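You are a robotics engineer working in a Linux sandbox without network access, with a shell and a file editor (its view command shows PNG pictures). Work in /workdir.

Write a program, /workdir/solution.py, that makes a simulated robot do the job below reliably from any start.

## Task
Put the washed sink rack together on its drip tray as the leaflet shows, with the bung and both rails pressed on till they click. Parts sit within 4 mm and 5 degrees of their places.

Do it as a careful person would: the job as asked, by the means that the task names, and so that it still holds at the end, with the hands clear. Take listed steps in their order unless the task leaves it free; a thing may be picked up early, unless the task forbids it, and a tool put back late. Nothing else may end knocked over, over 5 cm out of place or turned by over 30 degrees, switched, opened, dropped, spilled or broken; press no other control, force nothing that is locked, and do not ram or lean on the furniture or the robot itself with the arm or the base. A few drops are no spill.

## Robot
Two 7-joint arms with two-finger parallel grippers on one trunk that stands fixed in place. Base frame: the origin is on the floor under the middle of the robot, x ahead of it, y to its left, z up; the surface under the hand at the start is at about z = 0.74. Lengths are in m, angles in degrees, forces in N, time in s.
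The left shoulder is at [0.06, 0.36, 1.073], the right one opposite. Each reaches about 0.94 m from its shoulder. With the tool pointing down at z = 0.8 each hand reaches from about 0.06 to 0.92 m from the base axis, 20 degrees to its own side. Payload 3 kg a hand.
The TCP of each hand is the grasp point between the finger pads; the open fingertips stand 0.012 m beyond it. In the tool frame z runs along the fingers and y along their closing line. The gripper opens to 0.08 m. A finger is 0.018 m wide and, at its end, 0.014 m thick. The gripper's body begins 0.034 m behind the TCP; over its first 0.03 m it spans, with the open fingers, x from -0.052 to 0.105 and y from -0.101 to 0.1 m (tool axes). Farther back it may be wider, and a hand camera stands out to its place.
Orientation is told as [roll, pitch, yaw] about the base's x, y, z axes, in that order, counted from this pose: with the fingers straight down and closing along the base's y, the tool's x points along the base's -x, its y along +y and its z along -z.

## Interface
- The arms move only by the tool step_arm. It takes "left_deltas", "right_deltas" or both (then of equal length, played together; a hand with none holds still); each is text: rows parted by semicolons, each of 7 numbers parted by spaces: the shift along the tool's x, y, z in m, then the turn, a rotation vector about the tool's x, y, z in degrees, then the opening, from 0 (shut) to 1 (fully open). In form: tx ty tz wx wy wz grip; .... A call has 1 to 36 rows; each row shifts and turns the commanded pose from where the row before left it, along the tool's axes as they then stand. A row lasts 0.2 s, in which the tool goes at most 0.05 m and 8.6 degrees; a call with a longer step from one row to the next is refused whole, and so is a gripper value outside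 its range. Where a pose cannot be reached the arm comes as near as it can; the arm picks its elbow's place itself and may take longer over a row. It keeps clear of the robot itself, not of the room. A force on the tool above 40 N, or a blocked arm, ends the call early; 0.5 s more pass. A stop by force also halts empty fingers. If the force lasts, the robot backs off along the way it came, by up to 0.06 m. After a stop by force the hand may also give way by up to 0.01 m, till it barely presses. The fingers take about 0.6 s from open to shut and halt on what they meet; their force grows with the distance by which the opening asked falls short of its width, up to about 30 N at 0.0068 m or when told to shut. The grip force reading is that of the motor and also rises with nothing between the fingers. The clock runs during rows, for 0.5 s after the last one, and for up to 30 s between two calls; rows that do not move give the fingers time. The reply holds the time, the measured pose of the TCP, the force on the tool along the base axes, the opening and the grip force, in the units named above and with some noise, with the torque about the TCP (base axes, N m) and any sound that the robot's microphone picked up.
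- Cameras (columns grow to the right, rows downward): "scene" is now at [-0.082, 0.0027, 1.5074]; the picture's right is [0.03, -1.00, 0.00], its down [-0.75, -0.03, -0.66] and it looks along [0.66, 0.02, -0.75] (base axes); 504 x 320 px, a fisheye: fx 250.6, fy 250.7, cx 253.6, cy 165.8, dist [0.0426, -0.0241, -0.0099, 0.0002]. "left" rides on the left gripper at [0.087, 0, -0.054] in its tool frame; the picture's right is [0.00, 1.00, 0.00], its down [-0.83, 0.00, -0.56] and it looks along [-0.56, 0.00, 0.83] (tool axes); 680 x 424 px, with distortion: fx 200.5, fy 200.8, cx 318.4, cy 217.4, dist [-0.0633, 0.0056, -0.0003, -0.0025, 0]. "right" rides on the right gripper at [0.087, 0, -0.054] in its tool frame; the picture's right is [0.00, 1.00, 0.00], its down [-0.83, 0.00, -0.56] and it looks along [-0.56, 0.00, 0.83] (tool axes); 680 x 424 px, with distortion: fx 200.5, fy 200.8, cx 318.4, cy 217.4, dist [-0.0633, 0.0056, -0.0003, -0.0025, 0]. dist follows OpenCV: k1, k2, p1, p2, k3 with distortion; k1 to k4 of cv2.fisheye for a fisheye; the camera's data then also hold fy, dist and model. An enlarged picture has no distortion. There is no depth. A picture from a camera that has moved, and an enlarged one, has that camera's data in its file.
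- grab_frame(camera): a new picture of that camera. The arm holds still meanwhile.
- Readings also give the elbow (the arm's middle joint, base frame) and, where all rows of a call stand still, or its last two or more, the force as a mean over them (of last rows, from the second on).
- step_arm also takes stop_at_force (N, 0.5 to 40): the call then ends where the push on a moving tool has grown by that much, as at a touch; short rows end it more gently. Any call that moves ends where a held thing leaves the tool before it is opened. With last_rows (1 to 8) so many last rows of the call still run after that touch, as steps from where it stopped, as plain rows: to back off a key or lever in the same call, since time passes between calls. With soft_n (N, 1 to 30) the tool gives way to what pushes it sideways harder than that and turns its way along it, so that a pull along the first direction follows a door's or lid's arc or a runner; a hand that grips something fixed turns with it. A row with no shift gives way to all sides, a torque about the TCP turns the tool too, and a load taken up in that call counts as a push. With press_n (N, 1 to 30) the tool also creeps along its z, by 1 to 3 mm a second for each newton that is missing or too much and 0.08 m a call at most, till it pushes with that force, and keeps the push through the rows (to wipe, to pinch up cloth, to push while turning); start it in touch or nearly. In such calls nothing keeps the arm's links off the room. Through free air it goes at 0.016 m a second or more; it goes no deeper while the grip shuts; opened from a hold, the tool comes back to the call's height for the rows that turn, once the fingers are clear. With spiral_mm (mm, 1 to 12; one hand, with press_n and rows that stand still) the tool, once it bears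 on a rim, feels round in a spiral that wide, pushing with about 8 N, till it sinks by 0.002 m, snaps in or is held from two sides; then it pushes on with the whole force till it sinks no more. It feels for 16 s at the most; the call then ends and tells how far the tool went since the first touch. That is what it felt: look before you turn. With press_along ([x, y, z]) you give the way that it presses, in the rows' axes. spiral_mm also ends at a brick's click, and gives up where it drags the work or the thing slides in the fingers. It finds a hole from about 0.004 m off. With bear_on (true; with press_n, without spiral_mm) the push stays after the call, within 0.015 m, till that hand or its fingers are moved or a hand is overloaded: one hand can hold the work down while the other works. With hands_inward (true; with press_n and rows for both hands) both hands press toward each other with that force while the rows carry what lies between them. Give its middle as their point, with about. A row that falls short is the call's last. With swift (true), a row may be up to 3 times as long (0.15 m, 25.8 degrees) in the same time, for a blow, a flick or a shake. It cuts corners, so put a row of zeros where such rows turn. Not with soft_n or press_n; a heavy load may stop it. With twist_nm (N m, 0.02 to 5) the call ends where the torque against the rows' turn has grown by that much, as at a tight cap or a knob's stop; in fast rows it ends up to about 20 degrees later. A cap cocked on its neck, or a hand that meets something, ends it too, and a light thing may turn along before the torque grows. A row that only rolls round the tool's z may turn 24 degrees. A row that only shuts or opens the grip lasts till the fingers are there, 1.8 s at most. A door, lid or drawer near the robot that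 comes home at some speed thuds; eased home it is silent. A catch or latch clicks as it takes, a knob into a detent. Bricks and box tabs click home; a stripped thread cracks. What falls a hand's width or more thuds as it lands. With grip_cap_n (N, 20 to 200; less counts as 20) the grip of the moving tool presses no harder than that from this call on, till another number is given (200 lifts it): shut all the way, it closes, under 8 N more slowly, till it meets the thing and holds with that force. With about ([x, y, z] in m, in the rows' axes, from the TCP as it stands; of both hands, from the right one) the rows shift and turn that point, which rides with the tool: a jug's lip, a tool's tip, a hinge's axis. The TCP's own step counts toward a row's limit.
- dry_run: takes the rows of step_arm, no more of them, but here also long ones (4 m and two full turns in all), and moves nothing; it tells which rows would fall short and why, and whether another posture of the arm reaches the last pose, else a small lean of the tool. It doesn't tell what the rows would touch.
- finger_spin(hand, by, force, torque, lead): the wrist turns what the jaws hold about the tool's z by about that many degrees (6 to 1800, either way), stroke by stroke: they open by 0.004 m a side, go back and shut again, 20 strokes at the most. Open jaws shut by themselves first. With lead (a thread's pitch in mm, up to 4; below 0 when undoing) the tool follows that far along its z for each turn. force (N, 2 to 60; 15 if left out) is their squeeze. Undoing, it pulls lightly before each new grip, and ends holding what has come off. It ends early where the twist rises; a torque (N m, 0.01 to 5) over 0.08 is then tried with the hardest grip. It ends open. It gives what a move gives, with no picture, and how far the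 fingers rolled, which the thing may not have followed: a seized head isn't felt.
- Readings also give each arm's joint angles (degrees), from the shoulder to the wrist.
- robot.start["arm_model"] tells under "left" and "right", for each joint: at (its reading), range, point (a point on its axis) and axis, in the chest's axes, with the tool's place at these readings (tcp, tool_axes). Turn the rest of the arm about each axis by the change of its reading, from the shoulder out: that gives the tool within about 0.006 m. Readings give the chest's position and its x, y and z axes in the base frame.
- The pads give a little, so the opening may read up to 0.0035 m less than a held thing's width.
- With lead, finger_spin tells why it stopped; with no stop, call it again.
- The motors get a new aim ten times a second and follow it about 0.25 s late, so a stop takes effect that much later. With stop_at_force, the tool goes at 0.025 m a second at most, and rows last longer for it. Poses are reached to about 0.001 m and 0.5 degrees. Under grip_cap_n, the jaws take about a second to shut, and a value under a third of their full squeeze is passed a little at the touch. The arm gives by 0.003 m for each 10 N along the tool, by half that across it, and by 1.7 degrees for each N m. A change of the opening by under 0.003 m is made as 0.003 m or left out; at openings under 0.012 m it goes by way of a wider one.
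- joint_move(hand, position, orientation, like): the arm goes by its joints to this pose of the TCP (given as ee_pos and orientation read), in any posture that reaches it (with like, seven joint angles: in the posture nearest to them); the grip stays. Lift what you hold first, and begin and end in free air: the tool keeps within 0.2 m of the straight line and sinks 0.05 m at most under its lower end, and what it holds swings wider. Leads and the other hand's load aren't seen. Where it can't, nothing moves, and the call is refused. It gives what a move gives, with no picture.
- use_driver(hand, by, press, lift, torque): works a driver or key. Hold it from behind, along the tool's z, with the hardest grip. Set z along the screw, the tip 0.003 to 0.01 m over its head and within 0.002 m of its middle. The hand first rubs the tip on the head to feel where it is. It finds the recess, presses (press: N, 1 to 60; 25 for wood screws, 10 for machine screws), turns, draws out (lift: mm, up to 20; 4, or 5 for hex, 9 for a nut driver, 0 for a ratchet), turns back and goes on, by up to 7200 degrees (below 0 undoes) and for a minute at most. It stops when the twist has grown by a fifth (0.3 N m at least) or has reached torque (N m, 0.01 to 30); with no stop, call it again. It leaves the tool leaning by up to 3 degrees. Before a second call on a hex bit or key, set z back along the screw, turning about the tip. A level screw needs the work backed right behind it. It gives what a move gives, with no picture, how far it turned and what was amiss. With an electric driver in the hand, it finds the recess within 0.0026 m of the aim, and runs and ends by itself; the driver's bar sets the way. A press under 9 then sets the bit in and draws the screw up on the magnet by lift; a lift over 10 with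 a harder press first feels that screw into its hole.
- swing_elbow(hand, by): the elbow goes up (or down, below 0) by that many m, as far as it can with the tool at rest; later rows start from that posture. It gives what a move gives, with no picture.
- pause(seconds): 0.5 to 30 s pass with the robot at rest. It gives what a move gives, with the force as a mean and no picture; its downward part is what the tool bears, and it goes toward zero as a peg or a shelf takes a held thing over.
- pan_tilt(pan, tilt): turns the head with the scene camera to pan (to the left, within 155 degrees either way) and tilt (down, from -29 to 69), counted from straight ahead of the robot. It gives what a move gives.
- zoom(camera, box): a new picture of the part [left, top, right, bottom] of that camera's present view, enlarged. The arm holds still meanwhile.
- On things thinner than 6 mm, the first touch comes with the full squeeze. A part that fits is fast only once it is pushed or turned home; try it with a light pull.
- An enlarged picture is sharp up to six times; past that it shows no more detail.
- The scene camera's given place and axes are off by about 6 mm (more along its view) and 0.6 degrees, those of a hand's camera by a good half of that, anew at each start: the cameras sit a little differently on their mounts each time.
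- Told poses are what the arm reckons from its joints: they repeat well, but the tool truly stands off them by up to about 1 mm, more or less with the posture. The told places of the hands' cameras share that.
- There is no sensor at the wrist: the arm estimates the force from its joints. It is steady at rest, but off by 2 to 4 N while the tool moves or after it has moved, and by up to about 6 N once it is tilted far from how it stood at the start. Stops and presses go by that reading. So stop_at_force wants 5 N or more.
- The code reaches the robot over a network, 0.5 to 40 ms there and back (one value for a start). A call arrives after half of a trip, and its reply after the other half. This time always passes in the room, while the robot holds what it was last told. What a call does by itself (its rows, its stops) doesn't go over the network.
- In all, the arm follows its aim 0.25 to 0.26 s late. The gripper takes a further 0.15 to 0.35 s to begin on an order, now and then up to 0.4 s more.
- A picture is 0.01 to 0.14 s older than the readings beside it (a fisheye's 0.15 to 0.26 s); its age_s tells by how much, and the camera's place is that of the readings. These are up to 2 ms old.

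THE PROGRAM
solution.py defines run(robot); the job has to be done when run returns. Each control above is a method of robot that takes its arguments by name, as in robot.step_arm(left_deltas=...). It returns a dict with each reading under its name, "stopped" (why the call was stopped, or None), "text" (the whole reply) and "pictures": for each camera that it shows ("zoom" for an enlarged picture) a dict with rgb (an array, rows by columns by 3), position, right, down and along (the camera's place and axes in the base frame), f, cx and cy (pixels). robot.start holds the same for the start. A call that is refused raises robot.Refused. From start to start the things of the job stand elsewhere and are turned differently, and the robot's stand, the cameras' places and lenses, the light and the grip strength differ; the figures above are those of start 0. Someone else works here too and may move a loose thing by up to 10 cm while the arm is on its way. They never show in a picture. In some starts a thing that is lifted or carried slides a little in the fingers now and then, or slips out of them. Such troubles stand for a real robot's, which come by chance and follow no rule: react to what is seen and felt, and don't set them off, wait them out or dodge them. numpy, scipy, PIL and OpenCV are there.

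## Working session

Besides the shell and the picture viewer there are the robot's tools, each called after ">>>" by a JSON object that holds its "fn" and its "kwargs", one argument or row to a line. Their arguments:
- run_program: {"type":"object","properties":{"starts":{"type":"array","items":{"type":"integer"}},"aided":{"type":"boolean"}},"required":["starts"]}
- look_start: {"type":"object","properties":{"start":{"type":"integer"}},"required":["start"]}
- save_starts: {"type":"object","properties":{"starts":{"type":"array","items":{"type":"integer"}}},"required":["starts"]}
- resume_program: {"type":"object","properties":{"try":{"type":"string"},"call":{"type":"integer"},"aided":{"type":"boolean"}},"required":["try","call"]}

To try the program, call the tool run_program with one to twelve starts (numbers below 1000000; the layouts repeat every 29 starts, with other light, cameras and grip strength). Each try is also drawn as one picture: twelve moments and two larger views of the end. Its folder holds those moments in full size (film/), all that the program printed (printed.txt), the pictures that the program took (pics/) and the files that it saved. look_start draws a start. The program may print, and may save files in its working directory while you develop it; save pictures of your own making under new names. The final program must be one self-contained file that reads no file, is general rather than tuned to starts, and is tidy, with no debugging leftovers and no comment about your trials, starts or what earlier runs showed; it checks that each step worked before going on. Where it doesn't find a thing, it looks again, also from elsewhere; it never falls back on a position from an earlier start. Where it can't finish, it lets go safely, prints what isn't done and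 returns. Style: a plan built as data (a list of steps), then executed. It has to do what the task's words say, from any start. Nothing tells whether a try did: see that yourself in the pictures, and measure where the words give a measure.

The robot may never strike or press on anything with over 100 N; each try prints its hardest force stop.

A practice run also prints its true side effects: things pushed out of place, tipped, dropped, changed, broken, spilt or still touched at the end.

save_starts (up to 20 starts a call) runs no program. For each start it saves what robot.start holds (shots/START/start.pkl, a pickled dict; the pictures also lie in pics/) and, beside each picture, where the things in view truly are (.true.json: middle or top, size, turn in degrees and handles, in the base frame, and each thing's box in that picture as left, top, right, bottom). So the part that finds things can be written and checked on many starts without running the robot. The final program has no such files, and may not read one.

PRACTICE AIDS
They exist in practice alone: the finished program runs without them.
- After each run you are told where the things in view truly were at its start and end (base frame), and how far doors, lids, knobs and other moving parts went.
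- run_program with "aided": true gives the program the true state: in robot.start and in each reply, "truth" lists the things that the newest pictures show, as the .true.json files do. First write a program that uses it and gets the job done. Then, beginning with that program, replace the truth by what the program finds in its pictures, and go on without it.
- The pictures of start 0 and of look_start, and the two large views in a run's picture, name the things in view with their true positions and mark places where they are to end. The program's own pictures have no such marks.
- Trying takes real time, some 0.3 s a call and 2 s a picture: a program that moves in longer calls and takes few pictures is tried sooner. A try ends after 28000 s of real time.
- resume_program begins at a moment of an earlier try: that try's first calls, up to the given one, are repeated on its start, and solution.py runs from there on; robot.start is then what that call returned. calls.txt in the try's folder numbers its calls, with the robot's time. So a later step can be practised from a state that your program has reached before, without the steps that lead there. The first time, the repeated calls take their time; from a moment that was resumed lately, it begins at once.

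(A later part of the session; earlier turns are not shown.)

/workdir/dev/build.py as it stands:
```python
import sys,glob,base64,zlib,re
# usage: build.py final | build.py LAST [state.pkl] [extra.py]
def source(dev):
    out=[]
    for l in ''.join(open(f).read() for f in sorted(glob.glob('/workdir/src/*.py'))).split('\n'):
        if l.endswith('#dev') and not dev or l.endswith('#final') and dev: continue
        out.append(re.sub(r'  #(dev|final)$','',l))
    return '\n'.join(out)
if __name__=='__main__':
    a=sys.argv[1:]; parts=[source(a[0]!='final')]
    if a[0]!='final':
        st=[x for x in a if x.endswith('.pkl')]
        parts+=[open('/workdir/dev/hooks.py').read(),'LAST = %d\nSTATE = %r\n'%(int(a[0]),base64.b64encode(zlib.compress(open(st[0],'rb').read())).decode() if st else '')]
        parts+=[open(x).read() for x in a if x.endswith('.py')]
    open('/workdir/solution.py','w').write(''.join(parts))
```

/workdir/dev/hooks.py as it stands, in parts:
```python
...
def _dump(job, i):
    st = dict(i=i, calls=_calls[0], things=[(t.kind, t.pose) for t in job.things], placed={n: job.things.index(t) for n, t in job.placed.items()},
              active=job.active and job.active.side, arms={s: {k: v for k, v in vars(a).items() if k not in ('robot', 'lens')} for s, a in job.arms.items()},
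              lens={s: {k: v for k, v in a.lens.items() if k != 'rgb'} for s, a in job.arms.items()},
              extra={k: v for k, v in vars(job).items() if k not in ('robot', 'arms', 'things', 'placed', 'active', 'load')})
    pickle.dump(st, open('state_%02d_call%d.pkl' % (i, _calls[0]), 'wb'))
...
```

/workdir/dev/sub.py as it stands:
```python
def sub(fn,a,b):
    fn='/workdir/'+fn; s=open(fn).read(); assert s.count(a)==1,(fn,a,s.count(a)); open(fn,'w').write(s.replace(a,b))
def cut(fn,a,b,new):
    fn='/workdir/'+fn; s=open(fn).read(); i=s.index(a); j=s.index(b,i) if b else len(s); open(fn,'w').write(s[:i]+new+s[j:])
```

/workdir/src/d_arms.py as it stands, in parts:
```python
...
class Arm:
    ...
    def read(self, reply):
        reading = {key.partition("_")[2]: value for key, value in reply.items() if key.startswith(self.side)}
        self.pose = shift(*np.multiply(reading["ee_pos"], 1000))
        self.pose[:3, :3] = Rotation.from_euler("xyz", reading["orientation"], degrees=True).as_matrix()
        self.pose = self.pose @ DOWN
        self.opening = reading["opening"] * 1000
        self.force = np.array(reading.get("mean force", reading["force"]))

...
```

>>> {"fn": "run_program", "kwargs": {
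  "starts": [3,4,5,6]
}}

```text
start 3: the program ran to its end; ended at 127 s after 44 calls; force stops 0; side effects: none; picture: runs/021_start3/film.png
truly, at the start (base frame, m): rack end middle [0.763, -0.118, 0.77], turned -80.0 degrees; rack end middle [0.773, -0.19, 0.77], turned 93.0 degrees; rack rod middle [0.686, 0.433, 0.759], turned 174.0 degrees; rack rod middle [0.718, 0.429, 0.759], turned 174.0 degrees; rack rod middle [0.75, 0.426, 0.759], turned 174.0 degrees; rack rod middle [0.782, 0.423, 0.759], turned 174.0 degrees; rack rod middle [0.814, 0.419, 0.759], turned 174.0 degrees; rack rod middle [0.845, 0.416, 0.759], turned 174.0 degrees; rack rod middle [0.877, 0.413, 0.759], turned 174.0 degrees; plate hoop middle [0.93, -0.276, 0.778], turned -90.0 degrees; plate hoop middle [0.931, -0.316, 0.778], turned -90.0 degrees; chopstick holder middle [0.822, -0.263, 0.785], turned -96.0 degrees; cross divider middle [0.645, -0.33, 0.792], turned -94.0 degrees; drain bung middle [0.548, -0.169, 0.752], turned -116.0 degrees; clamp rail middle [0.586, 0.214, 0.747], turned 2.0 degrees; clamp rail middle [0.607, -0.002, 0.747], turned -15.0 degrees
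truly, at the end (base frame, m): rack end middle [0.763, -0.118, 0.77], turned -80.0 degrees; rack end middle [0.773, -0.19, 0.77], turned 93.0 degrees; rack rod middle [0.686, 0.433, 0.759], turned 174.0 degrees; rack rod middle [0.718, 0.429, 0.759], turned 174.0 degrees; rack rod middle [0.75, 0.426, 0.759], turned 174.0 degrees; rack rod middle [0.782, 0.423, 0.759], turned 174.0 degrees; rack rod middle [0.814, 0.419, 0.759], turned 174.0 degrees; rack rod middle [0.845, 0.416, 0.759], turned 174.0 degrees; rack rod middle [0.877, 0.413, 0.759], turned 174.0 degrees; plate hoop middle [0.93, -0.276, 0.778], turned -90.0 degrees; plate hoop middle [0.931, -0.316, 0.778], turned -90.0 degrees; chopstick holder middle [0.822, -0.263, 0.785], turned -96.0 degrees; cross divider middle [0.645, -0.33, 0.792], turned -94.0 degrees; drain bung middle [0.715, -0.038, 0.76], turned -96.0 degrees; clamp rail middle [0.586, 0.214, 0.747], turned 2.0 degrees; clamp rail middle [0.607, -0.002, 0.747], turned -15.0 degrees
44 Traceback (most recent call last):
  File "solution.py", line 1639, in run
    _dump(job, i); note('==', PLAN[i].name); job.do(PLAN[i])
    ~~~~~^^^^^^^^
  File "solution.py", line 1623, in _dump
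    pickle.dump(st, open('state_%02d_call%d.pkl' % (i, _calls[0]), 'wb'))
    ~~~~~~~~~~~^^^^^^^^^^^^^^^^^^^^^^^^^^^^^^^^^^^^^^^^^^^^^^^^^^^^^^^^^^
_pickle.PicklingError: Can't pickle <class '<run_path>.Thing'>: import of module '<run_path>' failed

44 real 204 placed 1

start 4: the program ran to its end; ended at 126 s after 44 calls; force stops 0; side effects: none; picture: runs/021_start4/film.png
truly, at the start (base frame, m): rack end middle [0.841, -0.12, 0.77], turned -97.0 degrees; rack end middle [0.796, -0.179, 0.77], turned 90.0 degrees; rack rod middle [0.705, 0.442, 0.759], turned -170.0 degrees; rack rod middle [0.737, 0.447, 0.759], turned -170.0 degrees; rack rod middle [0.769, 0.452, 0.759], turned -170.0 degrees; rack rod middle [0.8, 0.458, 0.759], turned -170.0 degrees; rack rod middle [0.832, 0.463, 0.759], turned -170.0 degrees; rack rod middle [0.863, 0.469, 0.759], turned -170.0 degrees; rack rod middle [0.895, 0.474, 0.759], turned -170.0 degrees; plate hoop middle [0.834, -0.296, 0.778], turned -92.0 degrees; plate hoop middle [0.833, -0.336, 0.778], turned -92.0 degrees; chopstick holder middle [0.594, -0.269, 0.785], turned -116.0 degrees; cross divider middle [0.652, -0.363, 0.792], turned -83.0 degrees; drain bung middle [0.755, -0.232, 0.752], turned -56.0 degrees; clamp rail middle [0.561, 0.219, 0.747], turned 3.0 degrees; clamp rail middle [0.575, -0.015, 0.747], turned 12.0 degrees
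truly, at the end (base frame, m): rack end middle [0.841, -0.12, 0.77], turned -97.0 degrees; rack end middle [0.796, -0.179, 0.77], turned 90.0 degrees; rack rod middle [0.705, 0.442, 0.759], turned -170.0 degrees; rack rod middle [0.737, 0.447, 0.759], turned -170.0 degrees; rack rod middle [0.769, 0.452, 0.759], turned -170.0 degrees; rack rod middle [0.8, 0.458, 0.759], turned -170.0 degrees; rack rod middle [0.832, 0.463, 0.759], turned -170.0 degrees; rack rod middle [0.863, 0.469, 0.759], turned -170.0 degrees; rack rod middle [0.895, 0.474, 0.759], turned -170.0 degrees; plate hoop middle [0.834, -0.296, 0.778], turned -92.0 degrees; plate hoop middle [0.833, -0.336, 0.778], turned -92.0 degrees; chopstick holder middle [0.594, -0.269, 0.785], turned -116.0 degrees; cross divider middle [0.652, -0.363, 0.792], turned -83.0 degrees; drain bung middle [0.715, -0.039, 0.76], turned -46.0 degrees; clamp rail middle [0.561, 0.219, 0.747], turned 3.0 degrees; clamp rail middle [0.575, -0.015, 0.747], turned 12.0 degrees
44 Traceback (most recent call last):
  File "solution.py", line 1639, in run
    _dump(job, i); note('==', PLAN[i].name); job.do(PLAN[i])
    ~~~~~^^^^^^^^
  File "solution.py", line 1623, in _dump
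    pickle.dump(st, open('state_%02d_call%d.pkl' % (i, _calls[0]), 'wb'))
    ~~~~~~~~~~~^^^^^^^^^^^^^^^^^^^^^^^^^^^^^^^^^^^^^^^^^^^^^^^^^^^^^^^^^^
_pickle.PicklingError: Can't pickle <class '<run_path>.Thing'>: import of module '<run_path>' failed

44 real 207 placed 1

start 5: the program ran to its end; ended at 155 s after 56 calls; force stops 0; side effects: none; picture: runs/021_start5/film.png
truly, at the start (base frame, m): rack end middle [0.8, -0.13, 0.77], turned -100.0 degrees; rack end middle [0.783, -0.192, 0.77], turned 87.0 degrees; rack rod middle [0.709, 0.51, 0.759], turned 160.0 degrees; rack rod middle [0.739, 0.499, 0.759], turned 160.0 degrees; rack rod middle [0.769, 0.488, 0.759], turned 160.0 degrees; rack rod middle [0.799, 0.477, 0.759], turned 160.0 degrees; rack rod middle [0.829, 0.466, 0.759], turned 160.0 degrees; rack rod middle [0.859, 0.455, 0.759], turned 160.0 degrees; rack rod middle [0.889, 0.444, 0.759], turned 160.0 degrees; plate hoop middle [0.828, -0.284, 0.778], turned -110.0 degrees; plate hoop middle [0.815, -0.321, 0.778], turned -110.0 degrees; chopstick holder middle [0.647, -0.266, 0.785], turned -91.0 degrees; cross divider middle [0.648, -0.361, 0.792], turned -73.0 degrees; drain bung middle [0.613, -0.189, 0.752], turned -98.0 degrees; clamp rail middle [0.541, 0.132, 0.747], turned 2.0 degrees; clamp rail middle [0.6, -0.041, 0.747], turned 2.0 degrees
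truly, at the end (base frame, m): rack end middle [0.8, -0.13, 0.77], turned -100.0 degrees; rack end middle [0.783, -0.192, 0.77], turned 87.0 degrees; rack rod middle [0.709, 0.51, 0.759], turned 160.0 degrees; rack rod middle [0.739, 0.499, 0.759], turned 160.0 degrees; rack rod middle [0.769, 0.488, 0.759], turned 160.0 degrees; rack rod middle [0.799, 0.477, 0.759], turned 160.0 degrees; rack rod middle [0.829, 0.466, 0.759], turned 160.0 degrees; rack rod middle [0.859, 0.455, 0.759], turned 160.0 degrees; rack rod middle [0.889, 0.444, 0.759], turned 160.0 degrees; plate hoop middle [0.828, -0.284, 0.778], turned -110.0 degrees; plate hoop middle [0.815, -0.321, 0.778], turned -110.0 degrees; chopstick holder middle [0.647, -0.266, 0.785], turned -91.0 degrees; cross divider middle [0.648, -0.361, 0.792], turned -73.0 degrees; drain bung middle [0.716, -0.038, 0.76], turned 32.0 degrees; clamp rail middle [0.541, 0.132, 0.747], turned 2.0 degrees; clamp rail middle [0.6, -0.041, 0.747], turned 2.0 degrees
56 Traceback (most recent call last):
  File "solution.py", line 1639, in run
    _dump(job, i); note('==', PLAN[i].name); job.do(PLAN[i])
    ~~~~~^^^^^^^^
  File "solution.py", line 1623, in _dump
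    pickle.dump(st, open('state_%02d_call%d.pkl' % (i, _calls[0]), 'wb'))
    ~~~~~~~~~~~^^^^^^^^^^^^^^^^^^^^^^^^^^^^^^^^^^^^^^^^^^^^^^^^^^^^^^^^^^
_pickle.PicklingError: Can't pickle <class '<run_path>.Thing'>: import of module '<run_path>' failed

56 real 240 placed 1

start 6: the program ran to its end; ended at 125 s after 44 calls; force stops 0; side effects: none; picture: runs/021_start6/film.png
truly, at the start (base frame, m): rack end middle [0.746, -0.122, 0.77], turned -95.0 degrees; rack end middle [0.814, -0.193, 0.77], turned 93.0 degrees; rack rod middle [0.714, 0.443, 0.759], turned 175.0 degrees; rack rod middle [0.746, 0.441, 0.759], turned 175.0 degrees; rack rod middle [0.778, 0.438, 0.759], turned 175.0 degrees; rack rod middle [0.81, 0.435, 0.759], turned 175.0 degrees; rack rod middle [0.842, 0.432, 0.759], turned 175.0 degrees; rack rod middle [0.874, 0.429, 0.759], turned 175.0 degrees; rack rod middle [0.905, 0.426, 0.759], turned 175.0 degrees; plate hoop middle [0.859, -0.292, 0.778], turned -114.0 degrees; plate hoop middle [0.843, -0.329, 0.778], turned -114.0 degrees; chopstick holder middle [0.696, -0.262, 0.785], turned -100.0 degrees; cross divider middle [0.624, -0.352, 0.792], turned -109.0 degrees; drain bung middle [0.605, -0.185, 0.752], turned -95.0 degrees; clamp rail middle [0.586, 0.258, 0.747], turned -13.0 degrees; clamp rail middle [0.579, 0.037, 0.747], turned 1.0 degrees
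truly, at the end (base frame, m): rack end middle [0.746, -0.122, 0.77], turned -95.0 degrees; rack end middle [0.814, -0.193, 0.77], turned 93.0 degrees; rack rod middle [0.714, 0.443, 0.759], turned 175.0 degrees; rack rod middle [0.746, 0.441, 0.759], turned 175.0 degrees; rack rod middle [0.778, 0.438, 0.759], turned 175.0 degrees; rack rod middle [0.81, 0.435, 0.759], turned 175.0 degrees; rack rod middle [0.842, 0.432, 0.759], turned 175.0 degrees; rack rod middle [0.874, 0.429, 0.759], turned 175.0 degrees; rack rod middle [0.905, 0.426, 0.759], turned 175.0 degrees; plate hoop middle [0.859, -0.292, 0.778], turned -114.0 degrees; plate hoop middle [0.843, -0.329, 0.778], turned -114.0 degrees; chopstick holder middle [0.696, -0.262, 0.785], turned -100.0 degrees; cross divider middle [0.624, -0.352, 0.792], turned -109.0 degrees; drain bung middle [0.715, -0.039, 0.76], turned -95.0 degrees; clamp rail middle [0.586, 0.258, 0.747], turned -13.0 degrees; clamp rail middle [0.579, 0.037, 0.747], turned 1.0 degrees
44 Traceback (most recent call last):
  File "solution.py", line 1639, in run
    _dump(job, i); note('==', PLAN[i].name); job.do(PLAN[i])
    ~~~~~^^^^^^^^
  File "solution.py", line 1623, in _dump
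    pickle.dump(st, open('state_%02d_call%d.pkl' % (i, _calls[0]), 'wb'))
    ~~~~~~~~~~~^^^^^^^^^^^^^^^^^^^^^^^^^^^^^^^^^^^^^^^^^^^^^^^^^^^^^^^^^^
_pickle.PicklingError: Can't pickle <class '<run_path>.Thing'>: import of module '<run_path>' failed

44 real 195 placed 1
```

```bash
cd /workdir && python3 - <<'E'
exec(open('/workdir/dev/sub.py').read())
sub('dev/hooks.py',"""extra={k: v for k, v in vars(job).items() if k not in ('robot', 'arms', 'things', 'placed', 'active', 'load')})""","""extra=dict(dropped=[], confirmed=[]))""")
E
sed -n '/== bung/,$p' runs/021_start5/notes.txt | cut -c1-150 | head -70; tail -12 runs/021_start3/track.txt | cut -c1-150
```

```text
35 == bung
35 take bung right 1.7 [-0.5  0.4 22.5] [-40.   -5.1  -6.1   0. ] [89.9  8.  -0.   0. ]
37   sees tray 0.5 [0.  0.2 0.1] 0.9 558 0.87
37   sees holder 1.0 [-0.5  0.7 -0. ] 0.74 219 1.0
37   sees end 1.0 [0.2 0.4 0.1] 0.85 332 1.0
37   sees end 1.0 [-0.2 -0.1  0. ] 0.82 259 1.0
37   sees bung 1.0 [0.2 0.  0. ] 0.63 93 1.0
37   sees block 1.0 [-0.3  0.   0.1] 0.66 299 0.78
37   sees rail 0.5 [ 0.1 -0.  -0. ] 0.92 223 1.0
37   sees divider 1.0 [-0.1 -0.2 -0.1] 0.72 128 0.88
39   sees tray 0.38 [0.3 1.  0.2] 0.85 129 0.72
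39   sees holder 0.5 [-1.7  2.1  0.1] 0.66 45 1.0
39   sees end 0.38 [ 0.5  0.2 -0.3] 0.72 93 1.0
39   sees end 0.25 [-0.4  0.2 -0. ] 0.63 66 0.95
39   sees bung 1.0 [0.3 0.  0. ] 0.72 98 1.0
39   sees rail 0.5 [ 0.6  0.2 -0. ] 0.9 142 1.0
39   sees divider 0.38 [-0.  0.  0.] 0.0 0 0.77
40 before take [ 0.5 -0.   0.2 -0.  -0.   0. ] 0.82 98
43 gripped 24.9 [-1.   0.8  0.6 -0.1  0.1  0.1] [-0.1  0.6 -1.3]
46 in hand [-0.1  0.  -0.7  0.  -0.1  0. ] 0.86 55
46 rack [ 0.5 -0.8  0.9] 0.22 [774.5  99.5] 0.74 240
46 base [-0. -0.  0.] 0.0 0.75 240
51 down [0.6 0.1 6.9] [ 0.4 -0.5  2.3]
52    heard: snap
52 pressed [ 0.9  0.5 -0.2] 1
56 rack [ 0.5 -1.   1. ] 0.06 [774.9  98.5] 0.81 64
56 after [-0.2  0.3  0.4 -0.  -0.   0. ] 0.93 80
56 !! Traceback (most recent call last):
  File "solution.py", line 1639, in run
    _dump(job, i); note('==', PLAN[i].name); job.do(PLAN[i])
    ~~~~~^^^^^^^^
  File "solution.py", line 1623, in _dump
    pickle.dump(st, open('state_%02d_call%d.pkl' % (i, _calls[0]), 'wb'))
    ~~~~~~~~~~~^^^^^^^^^^^^^^^^^^^^^^^^^^^^^^^^^^^^^^^^^^^^^^^^^^^^^^^^^^
_pickle.PicklingError: Can't pickle <class '<run_path>.Thing'>: import of module '<run_path>' failed

56 !! real 240 placed 1
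31 right [0. 0. 0.] [ 1.1 -0.   0.4] [ 0.1 -0.  -0.3] 24.8 [0.  0.2 0.2] {} False
32 right [ 0.  0. 20.] [ 0.8 -0.  -0.1] [ 0.1 -0.  -0.3] 24.8 [-1.6  0.1 -1. ] {} False
33 right [166.8 131.8  17.1] [ 1.6 -0.7  0.1] [ 0.2  0.1 -0.4] 24.8 [-0.8  1.   0.4] {} False
35 right [ 0.7 -1.   0.3] [ 1.2 -0.7  1. ] [ 0.1 -0.  -0.2] 24.8 [-1.   0.9  0.1] {} False
36 right [  0.   0. -18.] [ 1.4 -0.9  0.6] [ 0.1 -0.1 -0.2] 24.8 [-1.7  0.2  0.3] {'stop_at_force': 10} False
37 right [-1.4  0.9 -0.6] [-0.1  0.9 -0.4] [ 0.1 -0.  -0.2] 24.8 [-1.1  0.2  0.3] {} False
38 right [ 0.1 -0.9  0.4] [ 0.5 -0.4  0.5] [-0.4  0.1  0.3] 24.8 [-1.7  0.8 -0.1] {} False
39 right [  0.    0.  -13.7] [-0.1  0.2  9.2] [-0.4  0.1  0.3] 24.8 [-2.3  1.1  2.3] {'stop_at_force': 8} True
40 right [  0.   0. -29.] [ 1.   0.4 21.3] [-0.2 -0.2  0.3] 24.8 [-0.4  2.9  3.3] {'stop_at_force': 28} True
41 right [0. 0. 0.] [ 0.4 -0.4  0.2] [-0.  -0.   0.3] 24.8 [0.  2.3 3.4] {} False
42 right [0. 0. 0.] [-0.1 -0.6 -0.7] [-0.  -0.   0.3] 30.8 [-0.9  1.6  1.4] {} False
43 right [ 0.   0.1 25. ] [-0.5 -0.6 -1.1] [-0.  -0.   0.3] 30.8 [-0.9  1.6 -0.5] {} False
```

```bash
cd /workdir && sed -n '1,/== bung/p' runs/021_start5/notes.txt | cut -c1-150; python3 dev/build.py 16
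```

```text
13 search tray [779.7  95.  742.6] 0 1.3 0.84 1012
13 calibrated right [774.5 100.1 740. ] -0.01 [ 6.4 -6.  -1.2 -0.4  0.1 -0.1] 1.0
22 search tray [847.  151.8 740.2] 90 0.74 0.29 1012
22 search tray [773.8 101.9 730.8] 0 1.22 0.74 1012
22 calibrated left [774.5 100.1 740. ] -0.09 [-2.2  2.1 -9.1 -0.5  0.1 -0.3] 1.0
22 search leaflet [940.1  89.7 740. ] 1 1.1 0.64 812
22 search holder [ 646.3 -265.6  740. ] 179 1.08 0.58 875
22 search end [ 799.7 -129.8  740. ] -10 1.21 0.71 2506
22 search end [ 783.1 -191.5  740. ] 177 1.24 0.74 1896
22 search divider [509.2 178.9 740. ] -1 0.61 0.17 746
22 search divider [511.7 291.5 740. ] 88 0.65 0.18 539
22 search divider [ 645.2 -349.9  740. ] 101 0.59 0.26 681
22 search divider [491.6  86.2 740. ] 93 0.56 0.07 584
22 search bung [ 613.  -188.7  740. ] 0 1.13 0.64 346
22 search block [ 821.5 -302.4  740. ] 160 1.13 0.74 726
22 search rail [599.8 -41.4 740. ] 92 1.25 0.76 1575
22 search rail [541.3 132.6 740. ] 92 1.17 0.72 1427
22 search rest [798.7 476.9 740. ] 160 0.98 0.56 1537
35 search divider [ 647.5 -360.5  740. ] 18 1.03 0.64 693
35 == bung
```

>>> {"fn": "run_program", "kwargs": {
  "starts": [3,4,5,6,7,9]
}}

```text
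start 3: the program ran to its end; ended at 915 s after 441 calls; force stops 0; side effects: none; picture: runs/022_start3/film.png
truly, at the start (base frame, m): rack end middle [0.763, -0.118, 0.77], turned -80.0 degrees; rack end middle [0.773, -0.19, 0.77], turned 93.0 degrees; rack rod middle [0.686, 0.433, 0.759], turned 174.0 degrees; rack rod middle [0.718, 0.429, 0.759], turned 174.0 degrees; rack rod middle [0.75, 0.426, 0.759], turned 174.0 degrees; rack rod middle [0.782, 0.423, 0.759], turned 174.0 degrees; rack rod middle [0.814, 0.419, 0.759], turned 174.0 degrees; rack rod middle [0.845, 0.416, 0.759], turned 174.0 degrees; rack rod middle [0.877, 0.413, 0.759], turned 174.0 degrees; plate hoop middle [0.93, -0.276, 0.778], turned -90.0 degrees; plate hoop middle [0.931, -0.316, 0.778], turned -90.0 degrees; chopstick holder middle [0.822, -0.263, 0.785], turned -96.0 degrees; cross divider middle [0.645, -0.33, 0.792], turned -94.0 degrees; drain bung middle [0.548, -0.169, 0.752], turned -116.0 degrees; clamp rail middle [0.586, 0.214, 0.747], turned 2.0 degrees; clamp rail middle [0.607, -0.002, 0.747], turned -15.0 degrees
truly, at the end (base frame, m): rack end middle [0.78, 0.02, 0.774], turned -89.0 degrees; rack end middle [0.774, 0.25, 0.774], turned 91.0 degrees; rack rod middle [0.855, 0.138, 0.788], turned 1.0 degrees; rack rod middle [0.829, 0.136, 0.788], turned 1.0 degrees; rack rod middle [0.803, 0.136, 0.788], turned 1.0 degrees; rack rod middle [0.777, 0.135, 0.788], turned 1.0 degrees; rack rod middle [0.751, 0.135, 0.788], turned 1.0 degrees; rack rod middle [0.725, 0.134, 0.788], turned 1.0 degrees; rack rod middle [0.699, 0.134, 0.788], turned 1.0 degrees; plate hoop middle [0.78, 0.02, 0.828], turned -88.0 degrees; plate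 hoop middle [0.775, 0.25, 0.828], turned -89.0 degrees; chopstick holder middle [0.826, -0.036, 0.789], turned -89.0 degrees; cross divider middle [0.827, -0.035, 0.8], turned 92.0 degrees; drain bung middle [0.721, -0.038, 0.76], turned -95.0 degrees; clamp rail middle [0.78, 0.02, 0.801], turned -89.0 degrees; clamp rail middle [0.774, 0.25, 0.801], turned 91.0 degrees
114 rod 1: the left arm was stopped: stopped in row 7 (left hand): the held thing left the tool; the commanded pose is now the measured one
441 real 970 placed 16

start 4: the program ran to its end; ended at 814 s after 407 calls; force stops 0; side effects: none; picture: runs/022_start4/film.png
truly, at the start (base frame, m): rack end middle [0.841, -0.12, 0.77], turned -97.0 degrees; rack end middle [0.796, -0.179, 0.77], turned 90.0 degrees; rack rod middle [0.705, 0.442, 0.759], turned -170.0 degrees; rack rod middle [0.737, 0.447, 0.759], turned -170.0 degrees; rack rod middle [0.769, 0.452, 0.759], turned -170.0 degrees; rack rod middle [0.8, 0.458, 0.759], turned -170.0 degrees; rack rod middle [0.832, 0.463, 0.759], turned -170.0 degrees; rack rod middle [0.863, 0.469, 0.759], turned -170.0 degrees; rack rod middle [0.895, 0.474, 0.759], turned -170.0 degrees; plate hoop middle [0.834, -0.296, 0.778], turned -92.0 degrees; plate hoop middle [0.833, -0.336, 0.778], turned -92.0 degrees; chopstick holder middle [0.594, -0.269, 0.785], turned -116.0 degrees; cross divider middle [0.652, -0.363, 0.792], turned -83.0 degrees; drain bung middle [0.755, -0.232, 0.752], turned -56.0 degrees; clamp rail middle [0.561, 0.219, 0.747], turned 3.0 degrees; clamp rail middle [0.575, -0.015, 0.747], turned 12.0 degrees
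truly, at the end (base frame, m): rack end middle [0.776, 0.018, 0.774], turned -90.0 degrees; rack end middle [0.777, 0.248, 0.774], turned 90.0 degrees; rack rod middle [0.854, 0.134, 0.788], turned 0.0 degrees; rack rod middle [0.829, 0.134, 0.788], turned 0.0 degrees; rack rod middle [0.803, 0.132, 0.788], turned 0.0 degrees; rack rod middle [0.777, 0.133, 0.788], turned 0.0 degrees; rack rod middle [0.751, 0.133, 0.788], turned 0.0 degrees; rack rod middle [0.724, 0.134, 0.788], turned 0.0 degrees; rack rod middle [0.699, 0.132, 0.788], turned 180.0 degrees; plate hoop middle [0.777, 0.018, 0.828], turned -90.0 degrees; plate hoop middle [0.776, 0.249, 0.828], turned 90.0 degrees; chopstick holder middle [0.821, -0.039, 0.789], turned -90.0 degrees; cross divider middle [0.821, -0.039, 0.8], turned -90.0 degrees; drain bung middle [0.716, -0.039, 0.759], turned -46.0 degrees; clamp rail middle [0.776, 0.018, 0.801], turned -90.0 degrees; clamp rail middle [0.777, 0.248, 0.801], turned 90.0 degrees
407 real 834 placed 16

start 5: the program ran to its end; ended at 905 s after 387 calls; force stops 0; side effects: sr stand tipped; sr hoop1 is still touched; picture: runs/022_start5/film.png
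truly, at the start (base frame, m): rack end middle [0.8, -0.13, 0.77], turned -100.0 degrees; rack end middle [0.783, -0.192, 0.77], turned 87.0 degrees; rack rod middle [0.709, 0.51, 0.759], turned 160.0 degrees; rack rod middle [0.739, 0.499, 0.759], turned 160.0 degrees; rack rod middle [0.769, 0.488, 0.759], turned 160.0 degrees; rack rod middle [0.799, 0.477, 0.759], turned 160.0 degrees; rack rod middle [0.829, 0.466, 0.759], turned 160.0 degrees; rack rod middle [0.859, 0.455, 0.759], turned 160.0 degrees; rack rod middle [0.889, 0.444, 0.759], turned 160.0 degrees; plate hoop middle [0.828, -0.284, 0.778], turned -110.0 degrees; plate hoop middle [0.815, -0.321, 0.778], turned -110.0 degrees; chopstick holder middle [0.647, -0.266, 0.785], turned -91.0 degrees; cross divider middle [0.648, -0.361, 0.792], turned -73.0 degrees; drain bung middle [0.613, -0.189, 0.752], turned -98.0 degrees; clamp rail middle [0.541, 0.132, 0.747], turned 2.0 degrees; clamp rail middle [0.6, -0.041, 0.747], turned 2.0 degrees
truly, at the end (base frame, m): rack end middle [0.771, 0.023, 0.774], turned -94.0 degrees; rack end middle [0.785, 0.252, 0.774], turned 86.0 degrees; rack rod middle [0.856, 0.132, 0.788], turned -3.0 degrees; rack rod middle [0.83, 0.133, 0.788], turned -3.0 degrees; rack rod middle [0.804, 0.135, 0.788], turned -4.0 degrees; rack rod middle [0.778, 0.137, 0.788], turned -4.0 degrees; rack rod middle [0.752, 0.138, 0.788], turned -4.0 degrees; rack rod middle [0.726, 0.14, 0.788], turned -4.0 degrees; rack rod middle [0.7, 0.142, 0.788], turned -4.0 degrees; plate hoop middle [0.722, -0.108, 0.759], turned -137.0 degrees; plate hoop middle [0.765, -0.131, 0.924], turned 9.0 degrees; chopstick holder middle [0.647, -0.266, 0.785], turned -91.0 degrees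; cross divider middle [0.648, -0.361, 0.792], turned -73.0 degrees; drain bung middle [0.707, -0.031, 0.76], turned -90.0 degrees; clamp rail middle [0.771, 0.023, 0.801], turned -94.0 degrees; clamp rail middle [0.785, 0.252, 0.801], turned 86.0 degrees
362 left hoop: the hoop is not in the fingers
372 left hoop: no hand can get at the hoop
377 left hoop: no hand can get at the hoop
382 left hoop: no hand can get at the hoop
387 left hoop: no hand can get at the hoop
387 Traceback (most recent call last):
  File "solution.py", line 1639, in run
    _dump(job, i); note('==', PLAN[i].name); job.do(PLAN[i])
                                             ~~~~~~^^^^^^^^^
  File "solution.py", line 1559, in do
    raise Trouble(f"the {step.name} failed {TRIES} times")
<run_path>.Trouble: the left hoop failed 5 times

387 real 1077 placed 12

start 6: the program ran to its end; ended at 836 s after 408 calls; force stops 0; side effects: none; picture: runs/022_start6/film.png
truly, at the start (base frame, m): rack end middle [0.746, -0.122, 0.77], turned -95.0 degrees; rack end middle [0.814, -0.193, 0.77], turned 93.0 degrees; rack rod middle [0.714, 0.443, 0.759], turned 175.0 degrees; rack rod middle [0.746, 0.441, 0.759], turned 175.0 degrees; rack rod middle [0.778, 0.438, 0.759], turned 175.0 degrees; rack rod middle [0.81, 0.435, 0.759], turned 175.0 degrees; rack rod middle [0.842, 0.432, 0.759], turned 175.0 degrees; rack rod middle [0.874, 0.429, 0.759], turned 175.0 degrees; rack rod middle [0.905, 0.426, 0.759], turned 175.0 degrees; plate hoop middle [0.859, -0.292, 0.778], turned -114.0 degrees; plate hoop middle [0.843, -0.329, 0.778], turned -114.0 degrees; chopstick holder middle [0.696, -0.262, 0.785], turned -100.0 degrees; cross divider middle [0.624, -0.352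, 0.792], turned -109.0 degrees; drain bung middle [0.605, -0.185, 0.752], turned -95.0 degrees; clamp rail middle [0.586, 0.258, 0.747], turned -13.0 degrees; clamp rail middle [0.579, 0.037, 0.747], turned 1.0 degrees
truly, at the end (base frame, m): rack end middle [0.774, 0.021, 0.774], turned -89.0 degrees; rack end middle [0.772, 0.251, 0.774], turned 91.0 degrees; rack rod middle [0.85, 0.137, 0.788], turned 1.0 degrees; rack rod middle [0.824, 0.137, 0.788], turned 0.0 degrees; rack rod middle [0.798, 0.137, 0.788], turned 0.0 degrees; rack rod middle [0.773, 0.136, 0.788], turned 1.0 degrees; rack rod middle [0.747, 0.136, 0.788], turned 0.0 degrees; rack rod middle [0.72, 0.136, 0.788], turned 0.0 degrees; rack rod middle [0.695, 0.135, 0.788], turned 0.0 degrees; plate hoop middle [0.774, 0.021, 0.828], turned -89.0 degrees; plate hoop middle [0.772, 0.252, 0.828], turned -89.0 degrees; chopstick holder middle [0.819, -0.036, 0.789], turned -89.0 degrees; cross divider middle [0.818, -0.036, 0.8], turned 91.0 degrees; drain bung middle [0.714, -0.037, 0.76], turned -94.0 degrees; clamp rail middle [0.774, 0.021, 0.801], turned -90.0 degrees; clamp rail middle [0.772, 0.251, 0.801], turned 91.0 degrees
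408 real 860 placed 16

start 7: the program ran to its end; ended at 877 s after 412 calls; force stops 0; side effects: none; picture: runs/022_start7/film.png
truly, at the start (base frame, m): rack end middle [0.751, -0.122, 0.77], turned -95.0 degrees; rack end middle [0.793, -0.185, 0.77], turned 96.0 degrees; rack rod middle [0.693, 0.48, 0.759], turned 179.0 degrees; rack rod middle [0.725, 0.479, 0.759], turned 179.0 degrees; rack rod middle [0.757, 0.479, 0.759], turned 179.0 degrees; rack rod middle [0.789, 0.478, 0.759], turned 179.0 degrees; rack rod middle [0.821, 0.477, 0.759], turned 179.0 degrees; rack rod middle [0.853, 0.477, 0.759], turned 179.0 degrees; rack rod middle [0.885, 0.476, 0.759], turned 179.0 degrees; plate hoop middle [0.86, -0.298, 0.778], turned -103.0 degrees; plate hoop middle [0.851, -0.337, 0.778], turned -103.0 degrees; chopstick holder middle [0.729, -0.259, 0.785], turned -87.0 degrees; cross divider middle [0.608, -0.303, 0.792], turned -108.0 degrees; drain bung middle [0.647, -0.229, 0.752], turned -69.0 degrees; clamp rail middle [0.587, 0.231, 0.747], turned 16.0 degrees; clamp rail middle [0.581, -0.019, 0.747], turned -15.0 degrees
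truly, at the end (base frame, m): rack end middle [0.774, 0.021, 0.774], turned -90.0 degrees; rack end middle [0.774, 0.251, 0.774], turned 90.0 degrees; rack rod middle [0.852, 0.135, 0.788], turned 0.0 degrees; rack rod middle [0.826, 0.135, 0.788], turned 0.0 degrees; rack rod middle [0.8, 0.136, 0.788], turned 0.0 degrees; rack rod middle [0.774, 0.136, 0.788], turned 0.0 degrees; rack rod middle [0.748, 0.136, 0.788], turned 0.0 degrees; rack rod middle [0.722, 0.137, 0.788], turned 0.0 degrees; rack rod middle [0.696, 0.136, 0.788], turned 0.0 degrees; plate hoop middle [0.774, 0.02, 0.828], turned -90.0 degrees; plate hoop middle [0.774, 0.251, 0.828], turned 90.0 degrees; chopstick holder middle [0.819, -0.037, 0.789], turned -90.0 degrees; cross divider middle [0.819, -0.038, 0.8], turned 91.0 degrees; drain bung middle [0.714, -0.036, 0.76], turned -90.0 degrees; clamp rail middle [0.774, 0.021, 0.801], turned 90.0 degrees; clamp rail middle [0.774, 0.251, 0.801], turned 90.0 degrees
412 real 911 placed 16

start 9: the program ran to its end; ended at 811 s after 394 calls; force stops 0; side effects: none; picture: runs/022_start9/film.png
truly, at the start (base frame, m): rack end middle [0.81, -0.119, 0.77], turned -90.0 degrees; rack end middle [0.8, -0.182, 0.77], turned 83.0 degrees; rack rod middle [0.691, 0.468, 0.759], turned 178.0 degrees; rack rod middle [0.723, 0.467, 0.759], turned 178.0 degrees; rack rod middle [0.755, 0.465, 0.759], turned 178.0 degrees; rack rod middle [0.787, 0.464, 0.759], turned 178.0 degrees; rack rod middle [0.819, 0.463, 0.759], turned 178.0 degrees; rack rod middle [0.851, 0.462, 0.759], turned 178.0 degrees; rack rod middle [0.883, 0.461, 0.759], turned 178.0 degrees; plate hoop middle [0.839, -0.283, 0.778], turned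 -58.0 degrees; plate hoop middle [0.86, -0.317, 0.778], turned -58.0 degrees; chopstick holder middle [0.709, -0.258, 0.785], turned -102.0 degrees; cross divider middle [0.594, -0.246, 0.792], turned -119.0 degrees; drain bung middle [0.665, -0.133, 0.752], turned -52.0 degrees; clamp rail middle [0.604, 0.269, 0.747], turned 15.0 degrees; clamp rail middle [0.599, -0.018, 0.747], turned 9.0 degrees
truly, at the end (base frame, m): rack end middle [0.774, 0.02, 0.774], turned -90.0 degrees; rack end middle [0.773, 0.25, 0.774], turned 90.0 degrees; rack rod middle [0.851, 0.135, 0.788], turned 0.0 degrees; rack rod middle [0.826, 0.135, 0.788], turned 0.0 degrees; rack rod middle [0.8, 0.135, 0.788], turned 0.0 degrees; rack rod middle [0.774, 0.135, 0.788], turned 0.0 degrees; rack rod middle [0.748, 0.134, 0.788], turned 0.0 degrees; rack rod middle [0.721, 0.134, 0.788], turned 0.0 degrees; rack rod middle [0.696, 0.134, 0.788], turned 0.0 degrees; plate hoop middle [0.773, 0.251, 0.828], turned -90.0 degrees; plate hoop middle [0.774, 0.019, 0.828], turned -90.0 degrees; chopstick holder middle [0.819, -0.037, 0.789], turned -90.0 degrees; cross divider middle [0.819, -0.037, 0.8], turned 91.0 degrees; drain bung middle [0.714, -0.037, 0.759], turned -112.0 degrees; clamp rail middle [0.773, 0.25, 0.801], turned 90.0 degrees; clamp rail middle [0.774, 0.02, 0.801], turned -90.0 degrees
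394 real 849 placed 16
```

```bash
cd /workdir; sed -n '/== left hoop/,$p' runs/022_start5/notes.txt | cut -c1-150 | head -50; grep -E "^(34[0-9]|35[0-9]|36[0-5]) " runs/022_start5/track.txt | cut -c1-150; ls runs/022_start5/o_3[3-7]*
```

```text
315 == left hoop
315 take hoop right 0.9 [-0.  -0.7 61.1] [-20.2   9.4  -3.5   0. ] [-3.9 10.  -0.7  0. ]
320   sees tray 0.25 [-0.4  0.2  0.1] 0.88 100 0.53
320   sees block 1.0 [ 0.4 -0.3 -0.2] 0.73 313 0.95
320   sees divider 0.38 [ 0.5  0.9 -0.2] 0.72 111 0.59
322   sees tray 0.25 [-0.3  0.7  0. ] 0.87 35 0.0
322   sees block 1.0 [ 0.2 -0.2  0.2] 0.7 412 0.93
322   sees divider 0.25 [0.1 0.9 0.1] 0.66 31 0.21
323 before take [ 0.1 -0.1 -0.  -0.   0.   0.2] 0.85 133
326 gripped 5.5 [-0.2 -0.2  0.   0.3  0.1 -0.2] [-0.2  1.1 -0.6]
329 in hand [-0.9  0.1  3.5 -6.4  0.2  0.1] 0.59 95
329 rack [-0.1 -0.   0.2] 0.1 [776.  101.6] 0.71 333
329 base [-0.2 -0.1 -0. ] -0.02 0.58 103
334 down [-0.1 -0.3 14.4] [-0.2 -0.1 -0.4]
335 down [ 0.4  0.4 14.3] [-0.7 -1.  -0.6]
336 in hand [-0.4 -0.  -0.4 -0.6 -0.5  0.1] 0.58 89
336 SPIRAL
338 down [-3.7  3.2 13.8] [ 0.3  1.4 -1.9]
338 RETRY
341 in hand [-0.  -0.2 -0.4  0.2 -0.1 -0.1] 0.62 89
341 rack [-0.1  0.4  0.7] -0.04 [776. 102.] 0.5 318
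341 base [0.  0.1 0. ] -0.01 0.12 92
347 down [ 1.3  1.3 14.2] [-1.   0.9 -0.3]
348 down [ 2.1  1.3 13.6] [-0.8  1.   0.1]
349 in hand [-0.  -0.1 -0.2  0.1  0.1 -0. ] 0.69 73
349 SPIRAL
351 down [-4.2  4.5 12. ] [ 0.3 -0.5  1.1]
351 RETRY
354 in hand [-0.2 -0.2 -0.6  0.8 -0.2 -0.1] 0.55 87
354 rack [0.  0.2 0.9] 0.01 [776.  102.3] 0.53 317
354 base [-0.   0.2 -0. ] -0.0 0.26 93
358 down [-0.3  0.2 12.4] [0.2 0.1 0.3]
359 down [ 0.   0.5 12.3] [0.4 0.2 0.8]
360 in hand [ 0.  -0.1 -0.2  0.4  0.1 -0. ] 0.57 72
360 SPIRAL
361 STOPPED stopped in row 2 (right hand): the held thing left the tool; the commanded pose is now the measured one
362 down [-5.5  2.8 -0.7] [-0.5  0.4  1.5]
362 !! left hoop: the hoop is not in the fingers
364 LOST hoop [764.4  22.6 744. ]
368   offer hoop [764.7  26.9 748.6  -0.1   2.4 176.4] 0.23 0.0 116
368   offer hoop [840.2 -34.1 745.   69.3 -69.3 -69.3] 0.0 1.0 0
368   offer hoop [817.2 -72.3 745.    6.5 124.2 124.2] 0.0 1.0 0
368   offer hoop [792.4 -32.3 745.   69.3  69.3  69.3] 0.0 1.0 0
368   offer hoop [835.7 -35.7 751.5  67.7 -71.7 -71.6] 0.58 1.0 156
368   offer hoop [807.6 -77.3 758.5   5.9 126.7 125. ] 0.38 1.0 338
368   offer hoop [783.1 -33.7 755.   70.8  67.5  66.4] 0.42 1.0 202
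368   offer hoop [801.1   2.3 795.9  89.5  -3.1  -3.1] 0.44 0.96 374
368   offer hoop [980.5   0.8 786.3  66.8 -72.3 -69.2] 0.43 0.88 264
368   offer hoop [980.3   3.7 786.4  71.8 -66.8 -67.7] 0.41 0.9 266
368 LOST hoop [835.7 -35.7 751.5]
340 right [  4.8 -13.8   9.1] [-0.8  1.1 -0.7] [0.2 0.2 0.1] 5.3 [ 0.1 -0.  -2.6] {} False
342 right [-0.1 12.7  0.2] [-1.2  1.7 -1.1] [0.  0.2 0.2] 5.3 [ 0.4 -0.2 -3.1] {} False
343 right [ 1.2 -1.7  1.1] [ 0.1 -0.4  0.4] [-0.1  0.2 -0.3] 5.3 [-0.1  0.6 -3.1] {} False
344 right [  0.   0. -18.] [-0.1 -0.5  0.2] [-0.1  0.2 -0.3] 5.3 [-0.5  0.7 -2.5] {'stop_at_force': 10} False
345 right [ 0.1  0.5 -0.2] [-0.1 -0.7 -0.1] [-0.1 -0.3  0.2] 5.3 [-0.4  0.2 -2.6] {} False
346 right [0.1 0.7 0.1] [1.1 0.1 0.4] [0.3 0.3 0.2] 5.3 [-0.7  0.7 -2.5] {} False
347 right [  0.   0. -19.] [ 1.2  0.9 16.2] [ 0.3 -0.1  0.2] 5.3 [-1.   0.9 -0.3] {'stop_at_force': 8} True
348 right [  0.   -0.  -16.2] [ 1.7  0.8 15.6] [ 0.4 -0.4  0.1] 5.5 [-0.8  1.   0.1] {'stop_at_force': 11} True
350 right [0. 0. 0.] [-3.8  3.7 -2. ] [ 0.3 -0.   0.1] 5.3 [ 0.4 -0.   5.2] {'press_n': 10, 'spiral_mm': 5, 'press_along': [-0.006912614111521529, -0.
351 right [  0.    0.  -13.8] [-0.4  0.5 14. ] [ 0.1 -0.1  0.1] 5.3 [ 0.3 -0.5  1.1] {'stop_at_force': 8} True
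352 right [ 0.  0. 14.] [-0.3  0.3 -0.6] [0.  0.3 0. ] 5.3 [-0.7  0.2 -2.5] {} False
353 right [  3.8 -15.6   9. ] [-0.5  0.3 -0. ] [-0.2  0.3  0.1] 5.3 [-0.3  0.6 -2.4] {} False
355 right [-0.1 12.5 -0.5] [-0.3  0.5  0. ] [ 0.   0.2 -0.3] 5.3 [-0.8  0.3 -3. ] {} False
356 right [  0.   0. -18.] [-0.1  0.3 -0.5] [ 0.   0.2 -0.3] 5.3 [ 0.4 -0.4 -1.8] {'stop_at_force': 10} False
357 right [ 0.1 -0.3  0.5] [-0.1  0.3 -0.2] [-0.1  0.2  0.2] 5.3 [ 0.2 -0.6 -2. ] {} False
358 right [  0.   0. -19.] [-0.3  0.3 14.4] [-0.1 -0.   0.2] 5.3 [0.2 0.1 0.3] {'stop_at_force': 8} True
359 right [  0.    0.  -14.4] [-0.2  0.5 14.3] [ 0.  -0.2  0.1] 5.3 [0.4 0.2 0.8] {'stop_at_force': 11} True
361 right [0. 0. 0.] [-6.   2.9 -4.4] [ 0.  -0.2  0.2] 0.0 [-0.1  0.6  5.4] {'press_n': 10, 'spiral_mm': 5, 'press_along': [-0.008941610063494037, -0.
362 right [  0.    0.  -10.2] [0.3 0.5 1.3] [ 0.1 -0.1 -0. ] 0.0 [-0.5  0.4  1.5] {'stop_at_force': 8} False
363 right [0. 0. 0.] [0.3 0.6 0.8] [ 0.1 -0.1 -0. ] 10.1 [-0.6  0.6  1. ] {} False
364 right [ 0.  -2.1 29.9] [-0.3 -0.1  0.1] [ 0.1 -0.  -0. ] 9.9 [ 0.2  0.5 -3.6] {} False
365 right [ -7.4 -12.9  59.7] [-0.2 -0.3  0.1] [-0.   0.  -0.1] 79.6 [-1.   0.9 -4. ] {} False
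runs/022_start5/o_336.jpg
runs/022_start5/o_341.jpg
runs/022_start5/o_349.jpg
runs/022_start5/o_354.jpg
runs/022_start5/o_360.jpg
runs/022_start5/o_368.jpg
runs/022_start5/o_372.jpg
runs/022_start5/o_377.jpg
```

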